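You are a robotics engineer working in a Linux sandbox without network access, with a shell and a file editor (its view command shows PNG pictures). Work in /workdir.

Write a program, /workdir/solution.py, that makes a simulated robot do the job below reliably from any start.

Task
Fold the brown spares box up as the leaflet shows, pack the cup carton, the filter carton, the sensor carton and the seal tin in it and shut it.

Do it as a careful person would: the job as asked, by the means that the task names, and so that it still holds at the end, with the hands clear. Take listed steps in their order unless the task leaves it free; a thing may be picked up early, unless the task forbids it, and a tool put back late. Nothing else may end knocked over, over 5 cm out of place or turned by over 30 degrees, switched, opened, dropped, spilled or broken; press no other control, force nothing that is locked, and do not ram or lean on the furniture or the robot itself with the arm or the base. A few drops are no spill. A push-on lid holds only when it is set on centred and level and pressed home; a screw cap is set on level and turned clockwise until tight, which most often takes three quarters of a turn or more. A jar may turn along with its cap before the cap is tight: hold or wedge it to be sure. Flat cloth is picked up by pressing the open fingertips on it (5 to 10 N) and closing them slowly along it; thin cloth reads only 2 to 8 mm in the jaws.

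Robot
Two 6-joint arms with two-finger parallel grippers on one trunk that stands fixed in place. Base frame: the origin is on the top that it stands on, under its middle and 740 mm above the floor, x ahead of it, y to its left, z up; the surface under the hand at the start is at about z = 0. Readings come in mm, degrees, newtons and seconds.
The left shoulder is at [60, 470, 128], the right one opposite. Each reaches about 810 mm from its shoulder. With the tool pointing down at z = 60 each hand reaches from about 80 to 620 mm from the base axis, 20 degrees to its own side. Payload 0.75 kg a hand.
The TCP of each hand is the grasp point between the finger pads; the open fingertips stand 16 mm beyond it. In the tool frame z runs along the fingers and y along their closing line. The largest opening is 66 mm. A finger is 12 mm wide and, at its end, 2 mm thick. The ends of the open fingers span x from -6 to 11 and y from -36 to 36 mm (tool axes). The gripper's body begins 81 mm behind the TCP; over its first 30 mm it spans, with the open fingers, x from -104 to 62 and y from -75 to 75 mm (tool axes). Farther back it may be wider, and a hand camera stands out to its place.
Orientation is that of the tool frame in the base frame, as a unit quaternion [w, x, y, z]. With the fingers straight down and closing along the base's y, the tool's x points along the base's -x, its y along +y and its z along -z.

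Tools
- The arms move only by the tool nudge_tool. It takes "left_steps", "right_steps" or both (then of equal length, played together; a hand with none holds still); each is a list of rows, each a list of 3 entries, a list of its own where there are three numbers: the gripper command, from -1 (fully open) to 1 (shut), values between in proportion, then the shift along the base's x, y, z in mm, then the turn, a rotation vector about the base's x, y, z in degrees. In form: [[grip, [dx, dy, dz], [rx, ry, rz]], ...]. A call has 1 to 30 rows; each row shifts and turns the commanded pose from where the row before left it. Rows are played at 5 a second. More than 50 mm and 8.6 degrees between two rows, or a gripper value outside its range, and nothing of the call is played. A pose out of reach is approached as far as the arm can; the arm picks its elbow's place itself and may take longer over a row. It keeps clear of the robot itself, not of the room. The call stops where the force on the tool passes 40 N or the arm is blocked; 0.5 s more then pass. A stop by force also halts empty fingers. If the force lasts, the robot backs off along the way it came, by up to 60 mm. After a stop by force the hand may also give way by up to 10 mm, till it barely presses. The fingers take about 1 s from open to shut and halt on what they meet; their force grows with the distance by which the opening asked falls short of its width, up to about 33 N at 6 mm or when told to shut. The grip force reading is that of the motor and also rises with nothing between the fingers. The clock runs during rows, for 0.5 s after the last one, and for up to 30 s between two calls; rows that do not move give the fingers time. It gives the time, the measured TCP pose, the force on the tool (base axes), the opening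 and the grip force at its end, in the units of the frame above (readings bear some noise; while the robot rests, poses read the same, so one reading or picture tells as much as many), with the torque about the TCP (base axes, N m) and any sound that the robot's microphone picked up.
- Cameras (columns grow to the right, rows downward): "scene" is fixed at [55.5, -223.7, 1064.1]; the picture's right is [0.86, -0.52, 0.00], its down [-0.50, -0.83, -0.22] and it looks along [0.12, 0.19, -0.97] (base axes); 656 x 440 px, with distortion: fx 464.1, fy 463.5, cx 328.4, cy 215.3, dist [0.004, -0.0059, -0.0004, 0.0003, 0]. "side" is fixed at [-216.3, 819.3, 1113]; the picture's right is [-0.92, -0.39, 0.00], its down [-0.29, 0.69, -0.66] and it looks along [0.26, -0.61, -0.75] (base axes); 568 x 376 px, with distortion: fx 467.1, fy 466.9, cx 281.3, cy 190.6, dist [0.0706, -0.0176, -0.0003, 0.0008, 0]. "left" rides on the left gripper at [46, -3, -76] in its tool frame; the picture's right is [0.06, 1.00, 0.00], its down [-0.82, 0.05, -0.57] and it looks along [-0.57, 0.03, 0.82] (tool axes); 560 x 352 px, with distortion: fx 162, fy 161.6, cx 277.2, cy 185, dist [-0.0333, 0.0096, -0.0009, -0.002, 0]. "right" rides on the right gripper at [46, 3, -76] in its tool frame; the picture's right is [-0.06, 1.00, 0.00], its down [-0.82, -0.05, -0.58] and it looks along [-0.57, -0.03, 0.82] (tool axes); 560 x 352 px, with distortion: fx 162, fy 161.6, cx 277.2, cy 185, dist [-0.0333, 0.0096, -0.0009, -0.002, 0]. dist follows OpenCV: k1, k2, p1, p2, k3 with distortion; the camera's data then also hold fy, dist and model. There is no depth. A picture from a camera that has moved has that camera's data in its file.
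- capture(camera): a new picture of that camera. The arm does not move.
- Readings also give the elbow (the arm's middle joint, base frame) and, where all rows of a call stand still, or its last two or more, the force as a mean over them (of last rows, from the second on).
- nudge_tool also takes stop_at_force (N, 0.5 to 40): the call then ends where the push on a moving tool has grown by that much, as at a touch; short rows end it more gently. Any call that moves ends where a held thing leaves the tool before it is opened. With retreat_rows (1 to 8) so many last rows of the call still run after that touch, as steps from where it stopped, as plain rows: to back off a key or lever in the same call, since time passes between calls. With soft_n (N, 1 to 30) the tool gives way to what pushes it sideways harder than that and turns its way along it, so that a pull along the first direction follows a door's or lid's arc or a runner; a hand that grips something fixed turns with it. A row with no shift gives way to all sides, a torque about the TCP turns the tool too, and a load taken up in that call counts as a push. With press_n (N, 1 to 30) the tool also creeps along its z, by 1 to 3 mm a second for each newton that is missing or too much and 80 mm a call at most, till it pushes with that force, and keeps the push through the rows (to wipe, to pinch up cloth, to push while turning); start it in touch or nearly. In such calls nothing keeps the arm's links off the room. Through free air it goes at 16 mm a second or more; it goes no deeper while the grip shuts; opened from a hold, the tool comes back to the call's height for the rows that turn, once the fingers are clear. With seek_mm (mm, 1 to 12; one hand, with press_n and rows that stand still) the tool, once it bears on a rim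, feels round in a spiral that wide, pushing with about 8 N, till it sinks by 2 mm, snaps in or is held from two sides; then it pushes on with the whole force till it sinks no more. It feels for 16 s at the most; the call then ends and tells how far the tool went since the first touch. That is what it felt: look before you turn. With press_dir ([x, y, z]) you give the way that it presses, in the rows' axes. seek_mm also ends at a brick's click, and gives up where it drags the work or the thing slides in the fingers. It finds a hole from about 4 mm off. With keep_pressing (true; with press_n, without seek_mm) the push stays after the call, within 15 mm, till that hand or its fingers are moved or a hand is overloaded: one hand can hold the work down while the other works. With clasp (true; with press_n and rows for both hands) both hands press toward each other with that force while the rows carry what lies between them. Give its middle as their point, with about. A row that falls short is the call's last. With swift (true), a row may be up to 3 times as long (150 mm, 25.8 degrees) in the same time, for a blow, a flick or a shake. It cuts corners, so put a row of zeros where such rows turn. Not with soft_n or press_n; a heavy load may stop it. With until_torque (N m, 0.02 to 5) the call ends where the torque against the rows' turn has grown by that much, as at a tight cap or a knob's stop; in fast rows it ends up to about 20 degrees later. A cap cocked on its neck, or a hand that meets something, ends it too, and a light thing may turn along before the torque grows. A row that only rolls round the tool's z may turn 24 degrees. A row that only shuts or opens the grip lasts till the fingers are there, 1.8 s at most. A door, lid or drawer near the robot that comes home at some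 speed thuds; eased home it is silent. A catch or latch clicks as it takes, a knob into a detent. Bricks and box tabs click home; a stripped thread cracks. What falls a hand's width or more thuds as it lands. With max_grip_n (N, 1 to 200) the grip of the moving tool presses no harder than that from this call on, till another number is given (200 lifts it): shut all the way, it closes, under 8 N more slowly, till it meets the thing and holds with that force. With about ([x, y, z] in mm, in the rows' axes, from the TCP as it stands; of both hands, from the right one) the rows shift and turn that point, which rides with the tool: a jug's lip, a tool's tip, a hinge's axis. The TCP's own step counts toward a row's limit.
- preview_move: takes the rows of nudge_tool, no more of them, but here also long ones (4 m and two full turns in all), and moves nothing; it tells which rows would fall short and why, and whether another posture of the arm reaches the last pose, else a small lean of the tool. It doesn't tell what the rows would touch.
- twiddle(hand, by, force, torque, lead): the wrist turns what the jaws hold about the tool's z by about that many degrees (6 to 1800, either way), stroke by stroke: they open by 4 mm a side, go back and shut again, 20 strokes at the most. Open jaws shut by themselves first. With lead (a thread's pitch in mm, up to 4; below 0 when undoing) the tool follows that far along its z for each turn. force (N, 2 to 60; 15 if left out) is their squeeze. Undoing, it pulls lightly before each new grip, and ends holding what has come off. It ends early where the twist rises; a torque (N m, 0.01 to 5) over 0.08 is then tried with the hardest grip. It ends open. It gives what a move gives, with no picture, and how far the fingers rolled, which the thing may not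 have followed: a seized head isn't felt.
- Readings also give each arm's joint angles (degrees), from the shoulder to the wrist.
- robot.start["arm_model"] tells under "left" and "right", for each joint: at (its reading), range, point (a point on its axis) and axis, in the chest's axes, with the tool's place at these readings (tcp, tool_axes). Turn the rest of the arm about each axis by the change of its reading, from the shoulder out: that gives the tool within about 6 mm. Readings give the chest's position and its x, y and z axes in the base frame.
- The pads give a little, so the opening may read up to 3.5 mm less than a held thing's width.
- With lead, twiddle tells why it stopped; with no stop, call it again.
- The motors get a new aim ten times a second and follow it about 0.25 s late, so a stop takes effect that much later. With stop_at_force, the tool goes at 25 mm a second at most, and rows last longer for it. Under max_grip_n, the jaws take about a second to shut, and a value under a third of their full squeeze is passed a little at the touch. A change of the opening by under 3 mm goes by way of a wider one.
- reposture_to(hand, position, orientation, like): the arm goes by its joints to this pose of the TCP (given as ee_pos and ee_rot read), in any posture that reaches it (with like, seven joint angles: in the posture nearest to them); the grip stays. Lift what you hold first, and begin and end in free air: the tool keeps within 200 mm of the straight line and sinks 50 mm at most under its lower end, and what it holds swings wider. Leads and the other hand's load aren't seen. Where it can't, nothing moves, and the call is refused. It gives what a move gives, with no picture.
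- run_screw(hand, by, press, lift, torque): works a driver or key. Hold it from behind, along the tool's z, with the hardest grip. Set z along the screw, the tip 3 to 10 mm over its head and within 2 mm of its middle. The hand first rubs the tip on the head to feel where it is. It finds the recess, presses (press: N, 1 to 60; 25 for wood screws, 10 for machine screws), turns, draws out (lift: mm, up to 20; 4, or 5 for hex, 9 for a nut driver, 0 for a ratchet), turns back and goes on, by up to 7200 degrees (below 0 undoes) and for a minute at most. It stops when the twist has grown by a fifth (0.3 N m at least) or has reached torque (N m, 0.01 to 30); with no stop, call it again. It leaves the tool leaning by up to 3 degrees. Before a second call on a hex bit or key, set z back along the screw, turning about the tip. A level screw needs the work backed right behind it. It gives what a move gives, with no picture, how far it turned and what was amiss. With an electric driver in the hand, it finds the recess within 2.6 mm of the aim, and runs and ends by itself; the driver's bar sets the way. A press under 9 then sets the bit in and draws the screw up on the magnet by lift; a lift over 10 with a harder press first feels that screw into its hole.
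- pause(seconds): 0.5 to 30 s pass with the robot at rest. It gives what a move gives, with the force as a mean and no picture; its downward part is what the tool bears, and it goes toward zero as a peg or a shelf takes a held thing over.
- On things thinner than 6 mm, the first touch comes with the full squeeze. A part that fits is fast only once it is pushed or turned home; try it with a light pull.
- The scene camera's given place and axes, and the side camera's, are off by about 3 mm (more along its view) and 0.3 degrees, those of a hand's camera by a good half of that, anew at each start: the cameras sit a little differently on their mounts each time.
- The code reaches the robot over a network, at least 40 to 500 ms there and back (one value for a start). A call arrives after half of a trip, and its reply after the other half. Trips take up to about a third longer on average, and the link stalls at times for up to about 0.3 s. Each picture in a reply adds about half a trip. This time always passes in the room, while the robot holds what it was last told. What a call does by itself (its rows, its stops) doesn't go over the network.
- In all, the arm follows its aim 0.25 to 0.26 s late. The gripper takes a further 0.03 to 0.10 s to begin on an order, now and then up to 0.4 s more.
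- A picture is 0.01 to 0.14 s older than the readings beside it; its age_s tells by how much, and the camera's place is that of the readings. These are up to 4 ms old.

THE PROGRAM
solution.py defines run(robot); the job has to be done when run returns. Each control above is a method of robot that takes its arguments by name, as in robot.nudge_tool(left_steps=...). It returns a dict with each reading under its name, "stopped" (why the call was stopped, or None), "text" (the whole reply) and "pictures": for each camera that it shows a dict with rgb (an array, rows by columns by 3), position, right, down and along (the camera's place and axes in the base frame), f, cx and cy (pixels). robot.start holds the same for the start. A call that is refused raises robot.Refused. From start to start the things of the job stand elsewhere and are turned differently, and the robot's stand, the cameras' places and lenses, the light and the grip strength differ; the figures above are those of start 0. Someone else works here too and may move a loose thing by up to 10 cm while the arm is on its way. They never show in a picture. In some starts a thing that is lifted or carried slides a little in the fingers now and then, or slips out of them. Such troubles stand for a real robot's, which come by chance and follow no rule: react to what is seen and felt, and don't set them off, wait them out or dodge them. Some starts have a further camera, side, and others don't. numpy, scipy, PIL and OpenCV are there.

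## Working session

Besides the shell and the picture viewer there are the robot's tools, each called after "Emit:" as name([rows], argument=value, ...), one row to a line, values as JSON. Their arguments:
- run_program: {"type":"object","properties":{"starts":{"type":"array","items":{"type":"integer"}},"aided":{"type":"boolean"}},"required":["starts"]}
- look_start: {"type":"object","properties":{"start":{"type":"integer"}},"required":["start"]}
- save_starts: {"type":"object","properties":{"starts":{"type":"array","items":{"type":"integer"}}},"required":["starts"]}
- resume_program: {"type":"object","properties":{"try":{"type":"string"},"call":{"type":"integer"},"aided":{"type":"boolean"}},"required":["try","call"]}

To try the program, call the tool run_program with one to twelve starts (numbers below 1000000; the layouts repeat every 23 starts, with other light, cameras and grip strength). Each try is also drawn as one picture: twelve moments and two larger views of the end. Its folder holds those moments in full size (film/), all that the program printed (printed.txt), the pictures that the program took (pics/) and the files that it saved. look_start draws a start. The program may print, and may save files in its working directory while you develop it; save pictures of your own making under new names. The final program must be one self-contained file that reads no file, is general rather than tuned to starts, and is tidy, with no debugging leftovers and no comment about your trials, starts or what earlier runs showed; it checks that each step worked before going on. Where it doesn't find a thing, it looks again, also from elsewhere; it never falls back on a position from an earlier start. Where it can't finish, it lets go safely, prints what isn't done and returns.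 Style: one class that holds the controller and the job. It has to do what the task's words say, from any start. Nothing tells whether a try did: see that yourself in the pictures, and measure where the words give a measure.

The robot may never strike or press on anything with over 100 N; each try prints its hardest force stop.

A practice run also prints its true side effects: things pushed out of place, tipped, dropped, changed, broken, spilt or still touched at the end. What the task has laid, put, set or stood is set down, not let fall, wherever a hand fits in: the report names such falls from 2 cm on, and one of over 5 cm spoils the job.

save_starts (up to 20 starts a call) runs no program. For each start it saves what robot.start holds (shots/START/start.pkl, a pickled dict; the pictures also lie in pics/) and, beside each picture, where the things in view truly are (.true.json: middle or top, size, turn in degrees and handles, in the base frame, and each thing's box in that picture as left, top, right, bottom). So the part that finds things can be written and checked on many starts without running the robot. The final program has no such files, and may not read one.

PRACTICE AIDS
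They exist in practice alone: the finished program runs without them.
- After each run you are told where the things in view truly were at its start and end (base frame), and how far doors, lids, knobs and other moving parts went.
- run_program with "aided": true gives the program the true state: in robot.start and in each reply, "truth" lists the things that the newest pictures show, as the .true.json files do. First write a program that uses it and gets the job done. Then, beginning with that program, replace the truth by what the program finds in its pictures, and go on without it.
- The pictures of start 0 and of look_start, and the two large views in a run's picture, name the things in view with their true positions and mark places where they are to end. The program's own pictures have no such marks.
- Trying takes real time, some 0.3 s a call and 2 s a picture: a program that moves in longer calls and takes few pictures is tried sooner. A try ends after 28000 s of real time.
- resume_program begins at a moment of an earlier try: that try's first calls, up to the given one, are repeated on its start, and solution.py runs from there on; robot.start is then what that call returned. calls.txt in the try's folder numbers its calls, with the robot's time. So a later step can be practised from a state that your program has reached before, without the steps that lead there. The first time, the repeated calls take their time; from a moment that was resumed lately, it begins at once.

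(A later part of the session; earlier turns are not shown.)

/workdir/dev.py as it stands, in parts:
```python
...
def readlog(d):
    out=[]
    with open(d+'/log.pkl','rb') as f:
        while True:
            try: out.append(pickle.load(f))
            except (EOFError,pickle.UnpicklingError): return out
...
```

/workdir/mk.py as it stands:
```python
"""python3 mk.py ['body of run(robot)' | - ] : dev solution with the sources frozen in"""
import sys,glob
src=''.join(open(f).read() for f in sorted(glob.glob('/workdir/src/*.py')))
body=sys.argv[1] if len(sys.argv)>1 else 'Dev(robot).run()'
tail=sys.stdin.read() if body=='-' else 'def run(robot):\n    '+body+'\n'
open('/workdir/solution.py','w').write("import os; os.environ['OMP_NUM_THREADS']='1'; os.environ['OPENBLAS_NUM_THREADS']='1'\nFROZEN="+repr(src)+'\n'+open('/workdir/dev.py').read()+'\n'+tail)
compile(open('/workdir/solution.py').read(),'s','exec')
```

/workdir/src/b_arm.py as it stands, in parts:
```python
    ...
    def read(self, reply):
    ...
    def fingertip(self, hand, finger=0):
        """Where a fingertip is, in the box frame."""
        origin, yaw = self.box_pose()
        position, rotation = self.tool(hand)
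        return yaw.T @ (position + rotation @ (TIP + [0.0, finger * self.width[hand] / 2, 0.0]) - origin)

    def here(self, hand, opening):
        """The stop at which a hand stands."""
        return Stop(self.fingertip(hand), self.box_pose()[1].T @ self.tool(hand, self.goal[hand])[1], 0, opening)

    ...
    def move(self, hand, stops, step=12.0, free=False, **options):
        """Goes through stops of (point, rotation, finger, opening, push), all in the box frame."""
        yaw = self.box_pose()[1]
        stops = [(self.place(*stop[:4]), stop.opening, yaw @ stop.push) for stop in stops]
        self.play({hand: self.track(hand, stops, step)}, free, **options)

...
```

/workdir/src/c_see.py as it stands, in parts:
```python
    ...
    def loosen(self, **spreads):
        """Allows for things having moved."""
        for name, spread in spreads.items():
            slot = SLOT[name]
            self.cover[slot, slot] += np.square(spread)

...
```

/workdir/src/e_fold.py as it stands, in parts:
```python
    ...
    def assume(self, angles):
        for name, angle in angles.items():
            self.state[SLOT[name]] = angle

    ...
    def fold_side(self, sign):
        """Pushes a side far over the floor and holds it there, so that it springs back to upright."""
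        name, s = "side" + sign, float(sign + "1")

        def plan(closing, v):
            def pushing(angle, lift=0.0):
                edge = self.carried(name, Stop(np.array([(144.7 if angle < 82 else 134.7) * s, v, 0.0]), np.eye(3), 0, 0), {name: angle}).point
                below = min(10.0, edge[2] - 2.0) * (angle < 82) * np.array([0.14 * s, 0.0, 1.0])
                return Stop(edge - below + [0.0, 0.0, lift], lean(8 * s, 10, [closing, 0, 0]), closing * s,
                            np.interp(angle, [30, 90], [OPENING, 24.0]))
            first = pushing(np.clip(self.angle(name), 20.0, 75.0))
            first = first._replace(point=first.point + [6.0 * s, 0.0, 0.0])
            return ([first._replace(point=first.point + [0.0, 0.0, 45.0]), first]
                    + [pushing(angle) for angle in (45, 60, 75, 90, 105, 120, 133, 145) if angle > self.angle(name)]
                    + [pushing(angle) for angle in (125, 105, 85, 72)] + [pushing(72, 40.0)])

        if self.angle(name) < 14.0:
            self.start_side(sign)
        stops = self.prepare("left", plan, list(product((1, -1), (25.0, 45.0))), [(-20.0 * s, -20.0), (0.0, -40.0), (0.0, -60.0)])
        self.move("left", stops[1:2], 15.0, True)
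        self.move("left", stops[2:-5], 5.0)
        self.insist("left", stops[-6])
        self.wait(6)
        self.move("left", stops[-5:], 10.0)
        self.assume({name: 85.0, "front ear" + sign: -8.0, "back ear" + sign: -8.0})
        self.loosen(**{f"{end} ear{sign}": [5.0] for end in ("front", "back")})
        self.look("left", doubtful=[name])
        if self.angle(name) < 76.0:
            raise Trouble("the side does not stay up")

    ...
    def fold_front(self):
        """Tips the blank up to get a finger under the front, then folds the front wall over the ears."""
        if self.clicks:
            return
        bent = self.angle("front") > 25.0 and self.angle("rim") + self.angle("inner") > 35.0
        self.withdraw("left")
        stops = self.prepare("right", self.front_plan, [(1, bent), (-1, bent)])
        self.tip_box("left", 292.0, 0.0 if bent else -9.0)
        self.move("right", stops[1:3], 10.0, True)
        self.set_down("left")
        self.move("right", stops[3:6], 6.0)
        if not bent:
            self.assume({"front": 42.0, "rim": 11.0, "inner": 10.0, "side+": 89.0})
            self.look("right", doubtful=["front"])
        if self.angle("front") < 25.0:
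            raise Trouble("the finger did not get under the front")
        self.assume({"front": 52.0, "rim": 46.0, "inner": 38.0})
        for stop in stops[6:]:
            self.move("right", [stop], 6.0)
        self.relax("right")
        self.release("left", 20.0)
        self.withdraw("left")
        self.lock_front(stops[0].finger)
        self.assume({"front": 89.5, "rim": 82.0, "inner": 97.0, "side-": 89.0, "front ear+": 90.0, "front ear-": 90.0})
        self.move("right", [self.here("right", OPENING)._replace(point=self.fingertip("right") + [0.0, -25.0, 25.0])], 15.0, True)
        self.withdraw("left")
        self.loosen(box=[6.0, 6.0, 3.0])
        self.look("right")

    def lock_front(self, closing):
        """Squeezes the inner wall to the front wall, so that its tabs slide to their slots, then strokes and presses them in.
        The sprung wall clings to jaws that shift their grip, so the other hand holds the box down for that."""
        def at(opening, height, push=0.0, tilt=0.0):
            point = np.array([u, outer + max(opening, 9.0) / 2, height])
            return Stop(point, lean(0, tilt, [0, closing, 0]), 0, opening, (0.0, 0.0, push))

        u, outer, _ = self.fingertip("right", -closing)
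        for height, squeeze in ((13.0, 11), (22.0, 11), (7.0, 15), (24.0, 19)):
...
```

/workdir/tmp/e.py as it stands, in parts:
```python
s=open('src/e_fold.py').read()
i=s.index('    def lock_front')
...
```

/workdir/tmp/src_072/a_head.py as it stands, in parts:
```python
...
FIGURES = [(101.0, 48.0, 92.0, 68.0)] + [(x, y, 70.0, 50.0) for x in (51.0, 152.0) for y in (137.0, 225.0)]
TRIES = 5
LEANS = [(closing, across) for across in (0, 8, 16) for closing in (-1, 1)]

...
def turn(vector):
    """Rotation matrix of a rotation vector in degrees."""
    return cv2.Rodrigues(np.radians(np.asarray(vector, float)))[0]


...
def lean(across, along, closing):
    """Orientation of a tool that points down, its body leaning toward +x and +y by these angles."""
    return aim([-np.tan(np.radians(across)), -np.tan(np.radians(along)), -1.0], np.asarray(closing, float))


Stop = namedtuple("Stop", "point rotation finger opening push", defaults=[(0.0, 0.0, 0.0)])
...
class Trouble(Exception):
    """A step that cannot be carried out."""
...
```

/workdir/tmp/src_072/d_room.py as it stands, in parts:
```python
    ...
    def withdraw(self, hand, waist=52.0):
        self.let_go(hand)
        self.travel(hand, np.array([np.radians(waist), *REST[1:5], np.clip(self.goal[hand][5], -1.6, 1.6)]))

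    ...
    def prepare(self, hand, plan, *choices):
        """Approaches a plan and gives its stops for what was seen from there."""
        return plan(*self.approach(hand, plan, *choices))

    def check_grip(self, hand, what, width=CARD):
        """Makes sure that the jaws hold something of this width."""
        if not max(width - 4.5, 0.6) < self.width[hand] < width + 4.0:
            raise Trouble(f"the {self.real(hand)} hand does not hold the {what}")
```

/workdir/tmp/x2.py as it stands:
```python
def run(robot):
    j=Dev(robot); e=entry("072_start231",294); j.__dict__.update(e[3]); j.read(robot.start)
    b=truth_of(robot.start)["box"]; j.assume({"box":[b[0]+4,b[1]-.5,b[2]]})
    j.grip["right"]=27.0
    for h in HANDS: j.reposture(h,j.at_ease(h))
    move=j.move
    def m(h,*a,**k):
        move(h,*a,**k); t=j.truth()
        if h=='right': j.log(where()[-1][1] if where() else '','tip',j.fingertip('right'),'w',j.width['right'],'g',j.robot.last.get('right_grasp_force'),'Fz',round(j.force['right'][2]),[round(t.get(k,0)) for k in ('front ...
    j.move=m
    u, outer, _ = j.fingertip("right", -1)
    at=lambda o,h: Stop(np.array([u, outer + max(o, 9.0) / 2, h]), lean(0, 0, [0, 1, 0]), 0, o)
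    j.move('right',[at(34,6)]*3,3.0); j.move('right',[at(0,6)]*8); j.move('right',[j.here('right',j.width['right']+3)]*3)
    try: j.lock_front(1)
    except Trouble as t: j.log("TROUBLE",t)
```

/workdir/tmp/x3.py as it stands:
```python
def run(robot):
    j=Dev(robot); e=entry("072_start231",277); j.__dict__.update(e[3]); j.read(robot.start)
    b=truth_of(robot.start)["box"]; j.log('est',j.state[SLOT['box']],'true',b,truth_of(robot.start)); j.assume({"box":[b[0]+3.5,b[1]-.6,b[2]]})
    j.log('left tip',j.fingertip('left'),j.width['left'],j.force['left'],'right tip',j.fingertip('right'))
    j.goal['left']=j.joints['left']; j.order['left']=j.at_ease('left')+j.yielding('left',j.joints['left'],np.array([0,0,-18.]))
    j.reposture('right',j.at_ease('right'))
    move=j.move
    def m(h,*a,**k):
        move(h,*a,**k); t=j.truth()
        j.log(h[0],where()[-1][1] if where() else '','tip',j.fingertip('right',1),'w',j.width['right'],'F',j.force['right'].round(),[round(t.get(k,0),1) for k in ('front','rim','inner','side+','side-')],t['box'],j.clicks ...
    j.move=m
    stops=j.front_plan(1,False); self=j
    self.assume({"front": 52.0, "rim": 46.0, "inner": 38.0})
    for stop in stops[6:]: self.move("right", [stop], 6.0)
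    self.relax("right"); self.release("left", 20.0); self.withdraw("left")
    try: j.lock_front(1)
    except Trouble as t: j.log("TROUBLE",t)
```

```bash
cd /workdir && cat src/c_see.py
```

```text
    # ------------------------------------------------------------------ pictures

    def view_of(self, name, picture):
        """A picture with its camera's data, in the working frame."""
        rgb, cx, dist = picture["rgb"], picture["cx"], np.array(picture.get("dist", np.zeros(5)), float)
        position = np.array(picture["position"], float)
        rotation = Rotation.from_matrix(np.array([picture["right"], picture["down"], picture["along"]]).T).as_matrix()
        if self.mirrored:
            rgb, cx, dist = rgb[:, ::-1], rgb.shape[1] - 1 - cx, dist * [1, 1, 1, -1, 1]
            position, rotation = MIRROR @ position, MIRROR @ rotation @ np.diag([-1.0, 1.0, 1.0])
        view = {"name": name, "dist": dist, "position": position, "rotation": rotation, "jolt": np.zeros(6),
                "focus": np.array([picture["f"], picture.get("fy", picture["f"])]), "middle": np.array([cx, picture["cy"]]),
                "joints": dict(self.joints)}
        if name in HANDS:
            tcp, axes = self.chain(name, self.joints[name])[:2]
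            view.update(position=axes.T @ (position - tcp), rotation=axes.T @ rotation)
        rgb = cv2.GaussianBlur(np.ascontiguousarray(rgb, np.float32), (0, 0), 0.6)
        burnt, rgb = rgb[..., 0] > 249.0, rgb * self.gain(view, rgb)
        light = rgb.mean(2)
        red, green = (rgb[..., 0] - rgb[..., 1]) / (light + 20.0), (rgb[..., 1] - rgb[..., 2]) / (light + 20.0)
        brown = np.where(burnt, np.maximum(red, 0.8 * green), red) + 0.3 * green
        card = 1.0 * ((brown > 0.16) & (light > 40.0)) - 1.0 * ((brown < 0.12) & (light > 115.0))
        view.update(rgb=rgb, light=light, red=red, green=green, brown=brown, card=card)
        return view

    def gain(self, view, rgb):
        """Gains that give the table its usual colour, from the greenest of what a camera's first pictures show around the box."""
        name = self.real(view["name"])
        colours = self.colours.get(name, np.zeros((0, 3)))
        if len(colours) < 1500:
            pixels = self.project(view, self.camera(view), np.array(list(product(range(0, 340, 8), range(-400, 400, 8), [0.0]))))
            around = 1 - cv2.dilate(self.silhouette({**view, "light": rgb[..., 0]}, self.state).astype(np.uint8), np.ones((15, 15)))
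            seen = np.stack([self.sample(rgb[..., band] * around, pixels, 0.0) for band in range(3)], 1)
            colours = self.colours[name] = np.vstack([colours, seen[(seen.mean(1) > 70.0) & (seen.max(1) < 248.0)]])
        if len(colours) < 50:
            return 1.0
        colours = colours[colours.mean(1) > 0.7 * np.percentile(colours.mean(1), 95)]
        order = np.argsort(colours[:, 0] / colours[:, 1])
        return TABLE / np.median(colours[order[len(order) // 20:len(order) // 4]], 0)

    def capture(self, name):
        if name in HANDS:
            self.wait(0.5)
        return self.view_of(name, self.robot.capture(camera=self.real(name))["pictures"][self.real(name)])

    def camera(self, view, state=None):
        """True place and axes of the camera that took a picture."""
        state = self.state if state is None else state
        name = view["name"]
        error = state[SLOT[name]][-6:]
        position, rotation = view["position"] + error[:3], turn(error[3:]) @ view["rotation"]
        if name in HANDS:
            tcp, axes = self.tool(name, view["joints"][name], state)
            position, rotation = tcp + axes @ position, axes @ rotation
        return position + view["jolt"][:3], turn(view["jolt"][3:]) @ rotation

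    @staticmethod
    def project(view, camera, points):
        """Pixels of points; NaN for points far outside the field of view."""
        local = (points - camera[0]) @ camera[1]
        depth = np.where(local[..., 2] > 5.0, local[..., 2], np.nan)
        x, y = local[..., 0] / depth, local[..., 1] / depth
        k, r2 = view["dist"], x * x + y * y
        scale = 1.0 + k[0] * np.minimum(r2, 5.0) + k[1] * np.minimum(r2, 5.0) ** 2
        return np.stack([x * scale + 2 * k[2] * x * y + k[3] * (r2 + 2 * x * x),
                         y * scale + k[2] * (r2 + 2 * y * y) + 2 * k[3] * x * y], -1) * view["focus"] + view["middle"]

    @staticmethod
    def sample(image, pixels, outside=np.nan):
        pixels = np.nan_to_num(pixels, nan=-9.0)
        return map_coordinates(image, [pixels[..., 1], pixels[..., 0]], order=1, cval=outside)

    def see_fingers(self, view):
        """Learns how a hand's camera sits on its mount from where its picture shows the fingertips."""
        hand, steps = view["name"], np.arange(-7.0, 7.1, 0.25)
        slot = SLOT[hand][-6:]

        def pixels(error, y):
            camera = view["position"] + error[:3], turn(error[3:]) @ view["rotation"]
            return self.project(view, camera, np.array([[x, y, TIP[2]] for x in (0.5, 2.5, 4.5, 6.5)]))

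        for y in (self.width[hand] / 2, -self.width[hand] / 2):
            error = self.state[slot]
            edge = pixels(error, y)
            inward = unit(pixels(error, 0.9 * y) - edge)
            profile = self.sample(view["light"], edge[:, None] + steps[:, None] * inward[:, None]).mean(0)
            rise = np.gradient(profile)
            near = np.abs(steps - steps[rise.argmax()]) <= 2.0
            if np.ptp(profile[near]) > 55.0:
                slope = np.zeros(len(self.state))
                slope[slot] = [((pixels(error + 0.01 * way, y) - edge) * inward).sum(1).mean() / 0.01 for way in np.eye(6)]
                gain = self.cover @ slope / (slope @ self.cover @ slope + 0.3 ** 2)
                self.state = self.state + gain * np.average(steps, weights=near * np.maximum(rise, 0.0) ** 2)
                self.cover = self.cover - np.outer(gain, slope @ self.cover)

    # ------------------------------------------------------------------ the model of the box

    @staticmethod
    def outline(name):
        _, a, b, rest = PANELS[name]
        return np.array([a, b] + rest)

    def edge_points(self):
        """Points along every panel's outline: panel, place on the blank, outward direction."""
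        panel, points, normals = [], [], []
        for index, name in enumerate(PANELS):
            corners = self.outline(name)
            for a, b in zip(corners, np.roll(corners, -1, 0)):
                length = np.linalg.norm(b - a)
                if length > 12.0:
                    along = (b - a) / length
                    for distance in np.linspace(3.0, length - 3.0, int(length / 4.5)):
                        panel.append(index)
                        points.append([*(a + along * distance), CARD / 2])
                        normals.append([along[1], -along[0], 0.0])
        return np.array(panel), np.array(points), np.array(normals)

    def frames(self, state=None, local=False):
        """For each panel the shift and rotation that take its points on the blank to where they are."""
        state = self.state if state is None else state
        frames = {"floor": (np.zeros(3), np.eye(3)) if local else self.box_pose(state)}
        for name in CREASES:
            parent, a, b, _ = PANELS[name]
            pivot = np.array([*a, CARD / 2])
            fold = turn(unit([b[0] - a[0], b[1] - a[1], 0.0]) * state[SLOT[name][0]])
            shift, rotation = frames[parent]
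            frames[name] = (shift + rotation @ (pivot - fold @ pivot), rotation @ fold)
        return frames

    def hits(self, frames, eye, targets):
        """Per panel and sight line, how far along the line from the eye to the target it is met (inf if not)."""
        reach = np.full((len(PANELS), len(targets)), np.inf)
        for index, name in enumerate(PANELS):
            shift, rotation = frames[name]
            start, lines = (eye - shift) @ rotation, (targets - eye) @ rotation
            corners = self.outline(name)
            sides = np.roll(corners, -1, 0) - corners
            normals = np.stack([sides[:, 1], -sides[:, 0]], 1)
            slopes = np.concatenate([lines[:, :2] @ normals.T, lines[:, 2:], -lines[:, 2:]], 1)
            gaps = np.concatenate([((corners - start[:2]) * normals).sum(1), [CARD - start[2], start[2]]])
            cuts = gaps / np.where(np.abs(slopes) < 1e-9, 1e-9, slopes)
            enter = np.where(slopes <= -1e-9, cuts, 0.0).max(1)
            leave = np.where(slopes > -1e-9, cuts, np.inf).min(1)
            reach[index] = np.where(enter < leave, enter, np.inf)
        return reach

    def placed(self, frames):
        """The edge points where they now are, and the rotation of the panel of each."""
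        panel, points, _ = self.edges
        shifts, rotations = (np.array([frames[name][part] for name in PANELS])[panel] for part in (0, 1))
        return shifts + np.einsum("nij,nj->ni", rotations, points), rotations

    def silhouette(self, view, state):
        """The pixels of a picture that the box should cover."""
        points, rotations = self.placed(self.frames(state))
        pixels = self.project(view, self.camera(view, state), points[:, None] + rotations[:, None, :, 2] * [[-CARD / 2], [CARD / 2]])
        mask = np.zeros(view["light"].shape, np.uint8)
        for index in range(len(PANELS)):
            mine = pixels[(self.edges[0] == index)[:, None] & np.isfinite(pixels[..., 0])]
            if len(mine) > 2:
                cv2.fillConvexPoly(mask, cv2.convexHull(np.int32(4 * np.clip(mine, -4000, 4000))), 1, shift=2)
        return mask > 0

    def seen_edges(self, view, state):
        """The model's edge points that a camera sees, with their pixels, outward directions and what lies behind."""
        camera, frames = self.camera(view, state), self.frames(state)
        panel, (points, rotations) = self.edges[0], self.placed(frames)
        normals, faces = np.einsum("nij,nj->ni", rotations, self.edges[2]), rotations[:, :, 2]
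        along = np.cross(faces, normals)
        across = unit(np.cross(along, points - camera[0]))
        across *= np.sign((across * normals).sum(1))[:, None]
        points = points + faces * (CARD / 2 * np.sign((across * faces).sum(1)))[:, None]
        pixels = self.project(view, camera, points)
        height, width = view["light"].shape
        keep = np.all((pixels > 2) & (pixels < [width - 3, height - 3]), 1)
        panel, points, along, across, pixels = panel[keep], points[keep], along[keep], across[keep], pixels[keep]
        grain = np.linalg.norm(points - camera[0], axis=1)[:, None] / view["focus"][0]
        behind = self.hits(frames, camera[0], points + across * np.maximum(2.0 * grain, 1.5)).min(0)
        tangent = unit(self.project(view, camera, points + along) - pixels)
        outward = np.stack([tangent[:, 1], -tangent[:, 0]], 1)
        outward *= np.sign(((self.project(view, camera, points + across) - pixels) * outward).sum(1))[:, None]
        return {"panel": panel, "points": points, "pixels": pixels, "outward": outward, "behind": behind,
                "camera": camera, "frames": frames}

    def edge_offsets(self, view, edges, radius):
        """How far out along its normal the card truly ends at each edge point, and whether that was seen."""
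        steps = np.arange(-radius - 1.5, radius + 1.6, 0.5)
        lines = edges["pixels"][:, None] + steps[None, :, None] * edges["outward"][:, None]
        brown, light = self.sample(view["brown"], lines), self.sample(view["light"], lines, 0.0)
        drop = np.nan_to_num(brown[:, :-6] - brown[:, 6:])
        drop[np.minimum(light[:, :-6], light[:, 6:]) < 62.0] = 0.0
        best = drop.argmax(1)
        found = (drop.max(1) > 0.08) & (best > 0) & (best < drop.shape[1] - 1) & np.isinf(edges["behind"])
        best, rows = np.clip(best, 1, drop.shape[1] - 2), np.arange(len(best))
        a, b, c = drop[rows, best - 1], drop[rows, best], drop[rows, best + 1]
        return steps[3:-3][best] + 0.25 * (a - c) / np.minimum(a - 2 * b + c, -1e-6), found

    def edge_slopes(self, view, edges, state):
        """Change of each edge point's pixel along its normal with the state, and with a jolt of the camera."""
        camera, points, frames = edges["camera"], edges["points"], edges["frames"]
        slope = np.stack([((self.project(view, camera, points + 0.1 * axis) - edges["pixels"]) * edges["outward"]).sum(1)
                          for axis in np.eye(3)], 1) / 0.1
        by_camera = -np.concatenate([slope, np.radians(np.cross(points - camera[0], slope))], 1)
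        by_state = np.zeros((len(points), len(state)))
        for index in SLOT[view["name"]]:
            moved = self.camera(view, state + 0.01 * (np.arange(len(state)) == index))
            by_state[:, index] = by_camera @ np.concatenate([moved[0] - camera[0], turn_of(moved[1] @ camera[1].T)]) / 0.01
        by_state[:, SLOT["box"][:2]] = slope[:, :2]
        by_state[:, SLOT["box"][2]] = np.radians(np.cross(points - frames["floor"][0], slope))[:, 2]
        for index, name in enumerate(PANELS):
            mine = edges["panel"] == index
            while name != "floor":
                parent, a, b, _ = PANELS[name]
                shift, rotation = frames[name]
                lever = np.cross(points[mine] - shift - rotation @ [*a, CARD / 2], slope[mine])
                by_state[mine, SLOT[name][0]] = np.radians(lever @ rotation @ unit([b[0] - a[0], b[1] - a[1], 0.0]))
                name = parent
        return by_state, by_camera

    def fit(self, views, radii=(8, 5, 3, 2)):
        """Fits the state to the card's edges in these pictures, looking for them within so many pixels."""
        size = len(self.state)
        total = size + 6 * len(views)
        prior = np.zeros((total, total))
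        prior[:size, :size] = np.linalg.inv(self.cover)
        jolts = [[0.7] * 3 + [0.15] * 3 if view["name"] in HANDS else [0.5] * 3 + [0.02] * 3 for view in views]
        prior[size:, size:] = np.diag(1.0 / np.ravel(jolts) ** 2)
        change = np.zeros(total)
        for radius in radii:
            slopes, offsets = [], []
            state = self.state + change[:size]
            for index, view in enumerate(views):
                view["jolt"] = change[size + 6 * index:size + 6 * index + 6]
                edges = self.seen_edges(view, state)
                offset, found = self.edge_offsets(view, edges, radius)
                by_state, by_camera = self.edge_slopes(view, edges, state)
                slope = np.zeros((len(offset), total))
                slope[:, :size], slope[:, size + 6 * index:size + 6 * index + 6] = by_state, by_camera
                slopes.append(slope[found])
                offsets.append(offset[found])
            slope, offset = np.nan_to_num(np.concatenate(slopes)), np.concatenate(offsets)
            step, noise = np.zeros(total), max(1.0, radius / 2.5)
            for scale in (3.0, 2.0, 1.5, 1.0, 1.0, 1.0):
                weight = 1.0 / (1.0 + ((offset - slope @ step) / (scale * noise)) ** 2) ** 2 / (1.3 * noise) ** 2
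                information = prior + slope.T @ (slope * weight[:, None])
                step = np.linalg.solve(information, slope.T @ (weight * offset) - prior @ change)
            change += step
        self.state = self.state + change[:size]
        self.cover = np.linalg.inv(information)[:size, :size]

    def loosen(self, **spreads):
        """Allows for things having moved."""
        for name, spread in spreads.items():
            slot = SLOT[name]
            self.cover[slot, slot] += np.square(spread)

    def mismatch(self, views):
        """The share of the box's silhouette in which the pictures show something else."""
        covered = np.concatenate([view["card"][self.silhouette(view, self.state)] for view in views])
        return ((covered < 0).sum() + 1) / ((covered != 0).sum() + 1)

    def measure(self, views, name, *next_ones):
        """Tries a crease at all angles, with the next one turning back as far: (gain in card that is explained, best angles)."""
        shift, rotation = self.frames()[name]
        middle = shift + rotation @ [*PANELS[name][1], 0.0] / 2 + rotation @ [*PANELS[name][2], 0.0] / 2
        grains = [max(np.linalg.norm(self.camera(view)[0] - middle), 120.0) / view["focus"][0] for view in views]

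        def angles(angle):
            return {name: angle, **{other: self.angle(other) + self.angle(name) - angle for other in next_ones}}

        def area(angle):
            state = self.shaped(angles(angle))
            return sum(view["card"][self.silhouette(view, state)].sum() * grain ** 2 for view, grain in zip(views, grains))

        best = max(np.arange(0.0, 112.0, 3.0), key=area)
        return (abs(best - self.angle(name)) > 4.0) * (area(best) - area(self.angle(name))) / len(views), angles(best)

    def look(self, *hands, doubtful=()):
        """Fits the estimate to new pictures and gives how far the box has moved.
        The doubtful creases may stand at any angle, and so may the half raised back wall, which sags at a touch."""
        fixed = [self.capture(name) for name in (self.fixed if doubtful or not hands else self.fixed[:1])]
        views = fixed + [self.capture(hand) for hand in hands]
        self.loosen(box=[4.0, 4.0, 1.5], **{hand: WANDER for hand in hands},
                    **{name: [6.0 if name in doubtful else 1.5] for name in CREASES
                       if name in doubtful or name in ("back", "lid") and self.angle(name) > 5.0})
        start, cover = self.state.copy(), self.cover

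        def refit(angles, pose):
            self.state, self.cover = start.copy(), cover
            self.assume({**angles, "box": pose})
            self.fit(views)

        self.fit(views)
        doubtful = sorted({*doubtful, *["back"] * (10.0 < self.angle("back") < 60.0)})
        trials = [(name,) for name in doubtful] + [(PANELS[name][0], name) for name in doubtful if PANELS[name][0] in doubtful]
        for _ in range(2 * len(doubtful)):
            gain, angles = max((self.measure(views, *names) for names in trials), key=lambda entry: entry[0])
            if gain < 250.0:
                break
            refit({name: angles.get(name, self.angle(name)) for name in doubtful}, start[SLOT["box"]])
        fits = [(0.8 * self.mismatch(fixed), self.state, self.cover)]
        for shape in (start, self.state) if self.mismatch(fixed) > 0.07 else ():
            self.state = shape.copy()
            refit({name: self.angle(name) for name in doubtful}, self.find_box(fixed, start[SLOT["box"]], 150.0, 50)[1])
            fits.append((self.mismatch(fixed), self.state, self.cover))
        _, self.state, self.cover = min(fits, key=lambda entry: entry[0])
        return self.offset(self.state[SLOT["box"]], start[SLOT["box"]])

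    @staticmethod
    def offset(pose, other):
        """How far the corners of the box lie apart in two poses, roughly."""
        return np.hypot(np.linalg.norm(pose[:2] - other[:2]), 2.5 * (pose[2] - other[2]))
```

```bash
cd /workdir && python3 - <<'EOF'
s=open('src/e_fold.py').read()
i=s.index('    def lock_front(self, closing):')
s=s[:i]+'''    def press_rim(self):
        """Bears down on the rim with the left hand, beside the right one that holds the wall, and stays there."""
        def plan(u, across, along, roll):
            stop = Stop(np.array([u, self.fingertip("right")[1], 52.0]), lean(across, along, turn([0, 0, roll])[:, 0]), 0, 0.0)
            return [stop._replace(point=stop.point + [0.0, 0.0, z]) for z in (40.0, 10.0, 0.0)] + [stop._replace(push=(0.0, 0.0, -22.0))]

        self.assume({"front": 90.0, "rim": 75.0, "inner": 105.0})
        stops = self.prepare("left", plan, [(-70, -15, 15, 0), (-70, -15, 15, 225), (-50, -15, 15, 225), (-70, -30, 30, 90), (-50, -30, 30, 0)])
        self.move("left", stops[1:2], 10.0, True)
        self.move("left", stops[2:], 3.0)
        self.holding["left"] = stops[2]

    def lock_front(self, closing):
        """Squeezes the inner wall to the front wall, so that its tabs slide to their slots, then strokes and presses them in.
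        Where the ears prop the rim up too hard for a stroke, the other hand helps."""
        def at(opening, height, push=0.0, tilt=0.0):
            point = np.array([u, outer + max(opening, 9.0) / 2, height])
            return Stop(point, lean(0, tilt, [0, closing, 0]), 0, opening, (0.0, 0.0, push))

        u, outer, _ = self.fingertip("right", -closing)
        for height, push, squeeze in ((7.0, -6.0, 11), (23.0, 0.0, 11), (14.0, 0.0, 11), (23.0, 0.0, 17)):
            self.move("right", [at(self.grip["right"], height, push)], 3.0, max_grip_n=200)
            if self.grip["right"] > 16.5:
                self.move("right", [at(opening, height) for opening in np.arange(self.grip["right"] - 4.0, 0.0, -4.0).repeat(2)] + [at(0.0, height)] * 5)
                for _ in range(3):
                    if self.width["right"] > 10.5:
                        self.move("right", [at(0.0, height + 2.0, 3.0, -12.0), at(0.0, height)], 3.0)
                outer = self.fingertip("right", -closing)[1]
            if self.width["right"] < 12.0 or self.grip["right"] > 0.0:
                self.move("right", [at(0.0, height)] * 5, max_grip_n=squeeze)
                self.check_grip("right", "folded front wall", 8.0)
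                self.move("right", [at(0.0, height - 3.5, -11.0)] * 2, 2.0)
                if not self.clicks and height > 7.0:
                    self.press_rim()
            self.move("right", [self.here("right", 18.0 if self.clicks else max(self.width["right"] + 5.0, 15.0))] * 3)
            if self.clicks:
                break
        else:
            self.assume(SPRUNG)
            raise Trouble("the tabs of the inner wall did not click")
        self.withdraw("left")
        self.move("right", [self.here("right", 18.0)._replace(point=at(4.0, 62.0).point)] + [at(4.0, 62.0)] * 2, 8.0, max_grip_n=200)
        self.move("right", [at(4.0, 51.0)] + [at(4.0, 50.5, -10.0)] * 2 + [at(4.0, 62.0)], 3.0)
'''
s=s.replace('self.assume({"front": 52.0, "rim": 46.0, "inner": 38.0})','self.assume(SPRUNG)')
s=s.replace('''15.0, True)
        self.withdraw("left")
        self.loosen(box=[6.0, 6.0, 3.0])''','''15.0, True)
        self.loosen(box=[6.0, 6.0, 3.0])''')
open('src/e_fold.py','w').write(s)
h=open('src/a_head.py').read()
h=h.replace('TRIES = 5\n','# How the front stands when it is let go before its tabs have locked.\nSPRUNG = {"front": 52.0, "rim": 46.0, "inner": 38.0}\nTRIES = 5\n')
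open('src/a_head.py','w').write(h)
EOF
python3 - <<'EOF'
import sys; sys.path.insert(0,'/workdir')
from dev import *
for d in sorted(glob.glob('runs/07[02]*'))[:14]:
    L=readlog(d)
    r=[(e[3]['grip']['right'].__round__(1),e[2]['right_grip_width'] if not e[3]['mirrored'] else e[2]['left_grip_width']) for e in L if e[3] and any(w[0]=='lock_front' for w in e[4])]
    print(d[5:],r[:7])
EOF
```

```text
070_start189 [(np.float64(25.5), 26.5), (np.float64(0.0), 9.1), (np.float64(0.0), 9.0), (np.float64(0.0), 9.1), (np.float64(4.0), 3.6), (np.float64(4.0), 3.6)]
070_start213 [(np.float64(25.5), 26.3), (np.float64(0.0), 8.7), (np.float64(0.0), 8.7), (np.float64(0.0), 8.8), (np.float64(4.0), 3.4), (np.float64(4.0), 3.4)]
070_start221 [(np.float64(25.5), 26.9), (np.float64(0.0), 8.4), (np.float64(0.0), 8.8), (np.float64(0.0), 8.8), (np.float64(4.0), 3.1), (np.float64(4.0), 3.1)]
070_start222 [(np.float64(25.5), 27.5), (np.float64(0.0), 8.7), (np.float64(0.0), 8.7), (np.float64(0.0), 8.7), (np.float64(15.0), 14.7), (np.float64(0.0), 8.6), (np.float64(0.0), 8.6)]
070_start223 [(np.float64(25.5), 27.1), (np.float64(0.0), 8.7), (np.float64(0.0), 8.7), (np.float64(0.0), 8.7), (np.float64(4.0), 3.2), (np.float64(4.0), 3.2)]
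070_start224 [(np.float64(25.5), 26.3), (np.float64(0.0), 8.2), (np.float64(0.0), 8.2), (np.float64(0.0), 8.2), (np.float64(15.0), 15.4), (np.float64(0.0), 8.7), (np.float64(0.0), 8.7)]
070_start225 [(np.float64(25.5), 26.8), (np.float64(0.0), 8.4), (np.float64(0.0), 8.7), (np.float64(0.0), 8.7), (np.float64(15.0), 15.4), (np.float64(0.0), 8.7), (np.float64(0.0), 8.7)]
070_start226 [(np.float64(25.5), 26.3), (np.float64(0.0), 8.2), (np.float64(0.0), 8.2), (np.float64(0.0), 8.2), (np.float64(15.0), 15.3), (np.float64(0.0), 9.1), (np.float64(0.0), 9.2)]
070_start307 [(np.float64(25.5), 27.4), (np.float64(25.5), 27.5), (np.float64(25.5), 27.2), (np.float64(0.0), 8.7), (np.float64(0.0), 8.9), (np.float64(0.0), 8.9), (np.float64(15.0), 15.7)]
070_start309 [(np.float64(25.5), 27.1), (np.float64(0.0), 8.6), (np.float64(0.0), 8.9), (np.float64(0.0), 8.9), (np.float64(15.0), 14.5), (np.float64(0.0), 8.7), (np.float64(0.0), 9.1)]
070_start310 [(np.float64(25.5), 26.6), (np.float64(0.0), 8.3), (np.float64(0.0), 8.6), (np.float64(0.0), 8.9), (np.float64(4.0), 3.5), (np.float64(4.0), 3.5)]
070_start316 [(np.float64(25.5), 26.8), (np.float64(0.0), 8.8), (np.float64(0.0), 8.9), (np.float64(0.0), 9.2), (np.float64(15.0), 15.4), (np.float64(0.0), 8.7), (np.float64(0.0), 8.8)]
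072_start230 [(np.float64(25.5), 26.5), (np.float64(0.0), 8.4), (np.float64(0.0), 8.4), (np.float64(0.0), 8.4), (np.float64(15.0), 17.2), (np.float64(0.0), 8.7), (np.float64(0.0), 8.7)]
072_start231 [(np.float64(25.5), 27.4), (np.float64(0.0), 8.5), (np.float64(0.0), 8.9), (np.float64(0.0), 8.9), (np.float64(15.0), 14.6), (np.float64(0.0), 9.2), (np.float64(0.0), 8.8)]
```

```bash
cd /workdir && python3 - <<'EOF'
s=open('src/e_fold.py').read()
i=s.index('        u, outer, _ = self.fingertip("right", -closing)')
s=s[:i]+'''        u, outer, _ = self.fingertip("right", -closing)
        opened = self.grip["right"]
        for first, push in ((7.0, -6.0), (15.0, 0.0), (23.0, 0.0)):
            self.move("right", [self.here("right", opened), at(opened, first, push)], 3.0)
            self.move("right", [at(opening, first) for opening in np.arange(opened - 1.5, 1.0, -4.0).repeat(2)] + [at(0.0, first)] * 5)
            for _ in range(3):
                if self.width["right"] > 10.5:
                    self.move("right", [at(0.0, first + 2.0, 3.0, -12.0), at(0.0, first)], 3.0)
            if self.width["right"] < 12.0:
                break
            opened = self.width["right"] + 5.0
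        self.check_grip("right", "folded front wall", 8.0)
        outer = self.fingertip("right", -closing)[1]
        for again, (height, squeeze) in enumerate(((first, 11), (24.0, 11), (16.0, 11), (24.0, 17))):
            if again and not self.clicks:
                self.move("right", [self.here("right", 15.0)] * 2 + [at(15.0, height)], 6.0)
            if not self.clicks:
                self.move("right", [at(0.0, height)] * 5, max_grip_n=squeeze)
                self.move("right", [at(0.0, height - 3.5, -11.0)] * 2, 2.0)
            if again and not self.clicks:
                self.press_rim()
        if not self.clicks:
            self.assume(SPRUNG)
            raise Trouble("the tabs of the inner wall did not click")
        self.withdraw("left")
        loose = self.here("right", 18.0)
        self.move("right", [loose] * 3 + [loose._replace(point=at(4.0, 62.0).point)] + [at(4.0, 62.0)] * 2, 8.0, max_grip_n=200)
        self.move("right", [at(4.0, 51.0)] + [at(4.0, 50.5, -10.0)] * 2 + [at(4.0, 62.0)], 3.0)
'''
open('src/e_fold.py','w').write(s)
EOF
python3 mk.py - < tmp/x3.py
```

```text
(no output)
```

Emit:
resume_program(try="071_start231", call=275, aided=true)

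```text
start 231: the program ran to its end; ended at 572 s after 27 calls; force stops 0; side effects: none; picture: runs/080_start231/film.png
truly, at the start (base frame, mm): brown spares box middle [163.0, 87.0, 2.0], turned 0.0 degrees; cup carton middle [127.0, -287.0, 15.0], turned -174.0 degrees; brown spares box inside top [163.0, 88.0, 3.0], turned 0.0 degrees; filter carton middle [40.0, -291.0, 14.0], turned 177.0 degrees; sensor carton middle [124.0, -202.0, 14.0], turned 179.0 degrees; seal tin middle [37.0, -204.0, 14.0], turned -178.0 degrees; brown spares box right lid wing middle [273.0, 276.0, 2.0], turned to 0.0 degrees (shut 90.0, open 0.0); brown spares box lid flap middle [163.0, 359.0, 2.0], turned to 0.0 degrees (shut 90.0, open 0.0); brown spares box lid middle [163.0, 273.0, 2.0], turned to 0.0 degrees (shut 90.0, open 0.0); brown spares box right back ear middle [283.0, 182.0, 2.0], turned to 0.0 degrees (shut 90.0, open 0.0); spares tray middle [82.0, -245.0, 6.0], turned -178.0 degrees; leaflet middle [471.0, 80.0, 133.0], turned -73.0 degrees; brown spares box back wall middle [163.0, 182.0, 2.0], turned to -0.0 degrees (shut 90.0, open 0.0); brown spares box left lid wing middle [53.0, 276.0, 2.0], turned to 0.0 degrees (shut 90.0, open 0.0); brown spares box right side middle [284.0, 87.0, 2.0], turned to 0.0 degrees (shut 90.0, open 0.0)
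truly, at the end (base frame, mm): brown spares box middle [199.0, 96.0, 2.0], turned 9.0 degrees; cup carton middle [127.0, -287.0, 15.0], turned -174.0 degrees; brown spares box inside top [199.0, 97.0, 3.0], turned 9.0 degrees; filter carton middle [40.0, -291.0, 14.0], turned 177.0 degrees; sensor carton middle [124.0, -202.0, 14.0], turned 179.0 degrees; seal tin middle [37.0, -204.0, 14.0], turned -178.0 degrees; brown spares box right front ear middle [277.0, 39.0, 26.0], turned to 89.6 degrees (shut 90.0, open 0.0); brown spares box wall top middle [210.0, 28.0, 50.0], turned to 80.5 degrees (shut 90.0, open 0.0); brown spares box inner wall middle [210.0, 32.0, 27.0], turned to 98.5 degrees (shut 90.0, open 0.0); brown spares box front wall middle [211.0, 25.0, 26.0], turned to 89.5 degrees (shut 90.0, open 0.0); brown spares box right side middle [295.0, 111.0, 26.0], turned to 89.9 degrees (shut 90.0, open 0.0); brown spares box left front ear middle [143.0, 17.0, 26.0], turned to 89.6 degrees (shut 90.0, open 0.0); brown spares box right back ear middle [257.0, 178.0, 26.0], turned to 80.5 degrees (shut 90.0, open 0.0); brown spares box left side middle [104.0, 80.0, 26.0], turned to 89.3 degrees (shut 90.0, open 0.0); brown spares box back wall middle [184.0, 190.0, 2.0], turned to -0.0 degrees (shut 90.0, open 0.0); brown spares box left back ear middle [119.0, 156.0, 26.0], turned to 80.9 degrees (shut 90.0, open 0.0)
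truly, parts that move: brown spares box right lid wing turns from 90 (shut) to 0 (open) degrees: 0 at the start, 0 to 0.4 on the way, 0.4 at the end; brown spares box lid flap turns from 90 (shut) to 0 (open) degrees: 0 at the start, 0 to 0 on the way, 0 at the end; brown spares box lid turns from 90 (shut) to 0 (open) degrees: 0 at the start, 0 to 0 on the way, 0 at the end; brown spares box right back ear turns from 90 (shut) to 0 (open) degrees: 0 at the start, 0 to 80.9 on the way, 80.5 at the end; brown spares box back wall turns from 90 (shut) to 0 (open) degrees: -0 at the start, -0 to 0.5 on the way, -0 at the end; brown spares box left lid wing turns from 90 (shut) to 0 (open) degrees: 0 at the start, 0 to 0 on the way, 0 at the end; brown spares box right side turns from 90 (shut) to 0 (open) degrees: 0 at the start, 0 to 92 on the way, 89.9 at the end; brown spares box inner wall turns from 90 (shut) to 0 (open) degrees: 13.9 at the start, 6.1 to 109.2 on the way, 98.5 at the end
```

```bash
cd /workdir && cat runs/080*/out.txt | cut -c1-220
```

```text
[0] est [197.9  79.5  12. ] true [196.0, 99.0, 9.0, 0, 2.0] {'front': 22.4, 'rim': 28.0, 'inner': 13.9, 'back': 0.1, 'side+': 89.6, 'front ear+': 82.5, 'back ear+': 80.9, 'wing+': 0.4, 'front ear-': 80.3, 'back ear-': 81
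[0] left tip [97.8  5.6 31.1] 2.1 [ 2.3 11.9 28.1] right tip [  51.6 -140.1   56.7]
[2] r  tip [  51.6 -114.    68.3] w 0.4 F [ -5. -15.   2.] [43.0, 32.3, 8.8, 91.9, 0] [196.0, 99.0, 9.0, 0, 2.0] 0
[3] r  tip [ 50.1 -96.1  82.4] w 20.0 F [ -8. -14.  -1.] [61.0, 27.2, 6.5, 92.0, 0] [196.0, 99.0, 9.0, 0, 2.0] 0
[4] r  tip [ 50.3 -73.5  90.5] w 49.9 F [ -6. -14.   1.] [76.1, 26.5, 6.1, 92.0, 0] [196.0, 99.0, 9.0, 0, 2.0] 0
[5] r  tip [ 49.9 -43.6  80.6] w 63.4 F [ -5. -17.   3.] [90.6, 36.5, 10.6, 92.0, 81.0] [196.0, 99.0, 9.0, 0, 2.0] 0
[6] r  tip [ 49.3 -29.3  56.2] w 54.7 F [ -4. -16.   7.] [90.5, 67.1, 20.7, 92.0, 85.2] [196.0, 99.0, 9.0, 0, 2.0] 0
[7] STOP stopped in row 5 (right hand): the held thing left the tool; the commanded pose is now the measured one [('move', 4)]
[8] r  tip [ 45.5 -30.8  31.2] w 47.1 F [ -5. -14.   4.] [88.5, 78.0, 46.7, 91.6, 87.8] [195.0, 98.0, 9.0, 0, 2.0] 0
[9] r  tip [ 45.8 -40.4  17.2] w 43.6 F [ -9. -15.   2.] [88.2, 92.9, 53.6, 91.6, 89.4] [195.0, 98.0, 9.0, 0, 2.0] 0
[10] r  tip [ 47.7 -48.6  12. ] w 34.2 F [-10. -16.   0.] [88.7, 96.9, 61.8, 91.6, 90.0] [195.0, 98.0, 9.0, 0, 2.0] 0
[11] r  tip [ 48.2 -49.6  12.2] w 27.1 F [-10. -13.  -2.] [88.7, 96.8, 62.0, 91.6, 90.0] [195.0, 97.0, 10.0, 0, 2.0] 0
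[14] l 4 tip [ 48.  -48.8  12.6] w 25.8 F [ 1.  4. -0.] [88.7, 96.8, 61.0, 91.2, 90.0] [195.0, 96.0, 10.0, 0, 2.0] 0
[15] l 5 tip [ 47.6 -48.7  12.6] w 25.9 F [1. 4. 1.] [88.7, 96.8, 60.8, 91.2, 90.0] [195.0, 96.0, 10.0, 0, 2.0] 0
[18] r 10 tip [ 47.1 -48.    4.8] w 26.9 F [ 6. 17. 16.] [88.7, 96.6, 62.4, 91.2, 90.0] [195.0, 96.0, 10.0, 0, 2.0] 0
[19] r 11 tip [ 49.4 -66.5   7.3] w 8.7 F [ 4. 13. -2.] [89.9, 70.9, 109.2, 90.0, 89.5] [198.0, 96.0, 9.0, 1, 3.0] 0
[20] r 24 tip [ 49.3 -66.6   7.5] w 8.7 F [ 7. 17. -2.] [89.9, 70.9, 109.2, 90.0, 89.4] [198.0, 96.0, 9.0, 1, 3.0] 0
[21] r 25 tip [ 48.8 -67.4   4.6] w 8.7 F [ 2.  4. 21.] [89.9, 73.2, 107.1, 90.0, 89.4] [198.0, 95.0, 9.0, 0, 2.0] 0
[22] r 22 tip [ 47.1 -60.6  21. ] w 15.0 F [ 0. -3. -8.] [89.6, 76.0, 102.9, 89.9, 89.4] [198.0, 96.0, 9.0, 0, 2.0] 0
[23] r 24 tip [ 48.2 -66.8  22.5] w 8.7 F [ 9. 24.  0.] [89.7, 77.1, 103.2, 89.9, 89.4] [199.0, 96.0, 9.0, 0, 2.0] 0
[24] r 25 tip [ 48.1 -66.8  21.3] w 8.7 F [ 2.  7. 19.] [89.8, 80.4, 100.0, 89.9, 89.3] [199.0, 96.0, 9.0, 0, 2.0] 2
[26] r 33 tip [ 47.2 -68.4  60. ] w 3.4 F [ 2.  6. -5.] [89.5, 80.2, 98.8, 89.9, 89.3] [199.0, 96.0, 9.0, 0, 2.0] 2
[27] r 34 tip [ 47.2 -68.4  62. ] w 3.4 F [ 2.  7. -4.] [89.5, 80.5, 98.5, 89.9, 89.3] [199.0, 96.0, 9.0, 0, 2.0] 2
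```

```bash
cd /workdir && sed -i "s/if h=='right': j.log(where()\[-1\]\[1\] if where() else '','tip',j.fingertip('right'),'w'/j.log(h[0],where()[-1] if where() else '','tip',j.fingertip(h),j.force[h].round(),'w'/" tmp/x2.py && python3 mk.py - < tmp/x2.py
```

```text
(no output)
```

Emit:
resume_program(try="071_start231", call=293, aided=true)

```text
start 231: the program ran to its end; ended at 619 s after 37 calls; force stops 0; side effects: none; picture: runs/081_start231/film.png
truly, at the start (base frame, mm): brown spares box middle [163.0, 87.0, 2.0], turned 0.0 degrees; cup carton middle [127.0, -287.0, 15.0], turned -174.0 degrees; brown spares box inside top [163.0, 88.0, 3.0], turned 0.0 degrees; filter carton middle [40.0, -291.0, 14.0], turned 177.0 degrees; sensor carton middle [124.0, -202.0, 14.0], turned 179.0 degrees; seal tin middle [37.0, -204.0, 14.0], turned -178.0 degrees; brown spares box right lid wing middle [273.0, 276.0, 2.0], turned to 0.0 degrees (shut 90.0, open 0.0); brown spares box lid flap middle [163.0, 359.0, 2.0], turned to 0.0 degrees (shut 90.0, open 0.0); brown spares box lid middle [163.0, 273.0, 2.0], turned to 0.0 degrees (shut 90.0, open 0.0); brown spares box right back ear middle [283.0, 182.0, 2.0], turned to 0.0 degrees (shut 90.0, open 0.0); spares tray middle [82.0, -245.0, 6.0], turned -178.0 degrees; leaflet middle [471.0, 80.0, 133.0], turned -73.0 degrees; brown spares box back wall middle [163.0, 182.0, 2.0], turned to -0.0 degrees (shut 90.0, open 0.0); brown spares box left lid wing middle [53.0, 276.0, 2.0], turned to 0.0 degrees (shut 90.0, open 0.0); brown spares box right side middle [284.0, 87.0, 2.0], turned to 0.0 degrees (shut 90.0, open 0.0)
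truly, at the end (base frame, mm): brown spares box middle [191.0, 90.0, 2.0], turned 8.0 degrees; cup carton middle [127.0, -287.0, 15.0], turned -174.0 degrees; brown spares box inside top [190.0, 91.0, 3.0], turned 8.0 degrees; filter carton middle [40.0, -291.0, 14.0], turned 177.0 degrees; sensor carton middle [124.0, -202.0, 14.0], turned 179.0 degrees; seal tin middle [37.0, -204.0, 14.0], turned -178.0 degrees; brown spares box wall top middle [200.0, 22.0, 50.0], turned to 78.5 degrees (shut 90.0, open 0.0); brown spares box inner wall middle [200.0, 25.0, 27.0], turned to 100.5 degrees (shut 90.0, open 0.0); brown spares box front wall middle [201.0, 18.0, 26.0], turned to 89.5 degrees (shut 90.0, open 0.0); brown spares box right side middle [287.0, 103.0, 26.0], turned to 88.8 degrees (shut 90.0, open 0.0); brown spares box left front ear middle [133.0, 12.0, 26.0], turned to 89.6 degrees (shut 90.0, open 0.0); brown spares box right back ear middle [250.0, 171.0, 26.0], turned to 80.2 degrees (shut 90.0, open 0.0); brown spares box left side middle [95.0, 76.0, 26.0], turned to 88.8 degrees (shut 90.0, open 0.0); brown spares box back wall middle [178.0, 184.0, 2.0], turned to -0.0 degrees (shut 90.0, open 0.0); brown spares box left back ear middle [111.0, 152.0, 26.0], turned to 80.7 degrees (shut 90.0, open 0.0); leaflet middle [471.0, 80.0, 133.0], turned -73.0 degrees
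truly, parts that move: brown spares box right lid wing turns from 90 (shut) to 0 (open) degrees: 0 at the start, 0 to 0 on the way, 0 at the end; brown spares box lid flap turns from 90 (shut) to 0 (open) degrees: 0 at the start, 0 to 0 on the way, 0 at the end; brown spares box lid turns from 90 (shut) to 0 (open) degrees: 0 at the start, 0 to 0.3 on the way, 0 at the end; brown spares box right back ear turns from 90 (shut) to 0 (open) degrees: 0 at the start, 0 to 80.4 on the way, 80.2 at the end; brown spares box back wall turns from 90 (shut) to 0 (open) degrees: -0 at the start, -0.4 to 0.3 on the way, -0 at the end; brown spares box left lid wing turns from 90 (shut) to 0 (open) degrees: 0 at the start, 0 to 0 on the way, 0 at the end; brown spares box right side turns from 90 (shut) to 0 (open) degrees: 0 at the start, 0 to 88.8 on the way, 88.8 at the end; brown spares box front wall turns from 90 (shut) to 0 (open) degrees: 88.4 at the start, 87.3 to 90.5 on the way, 89.5 at the end
```

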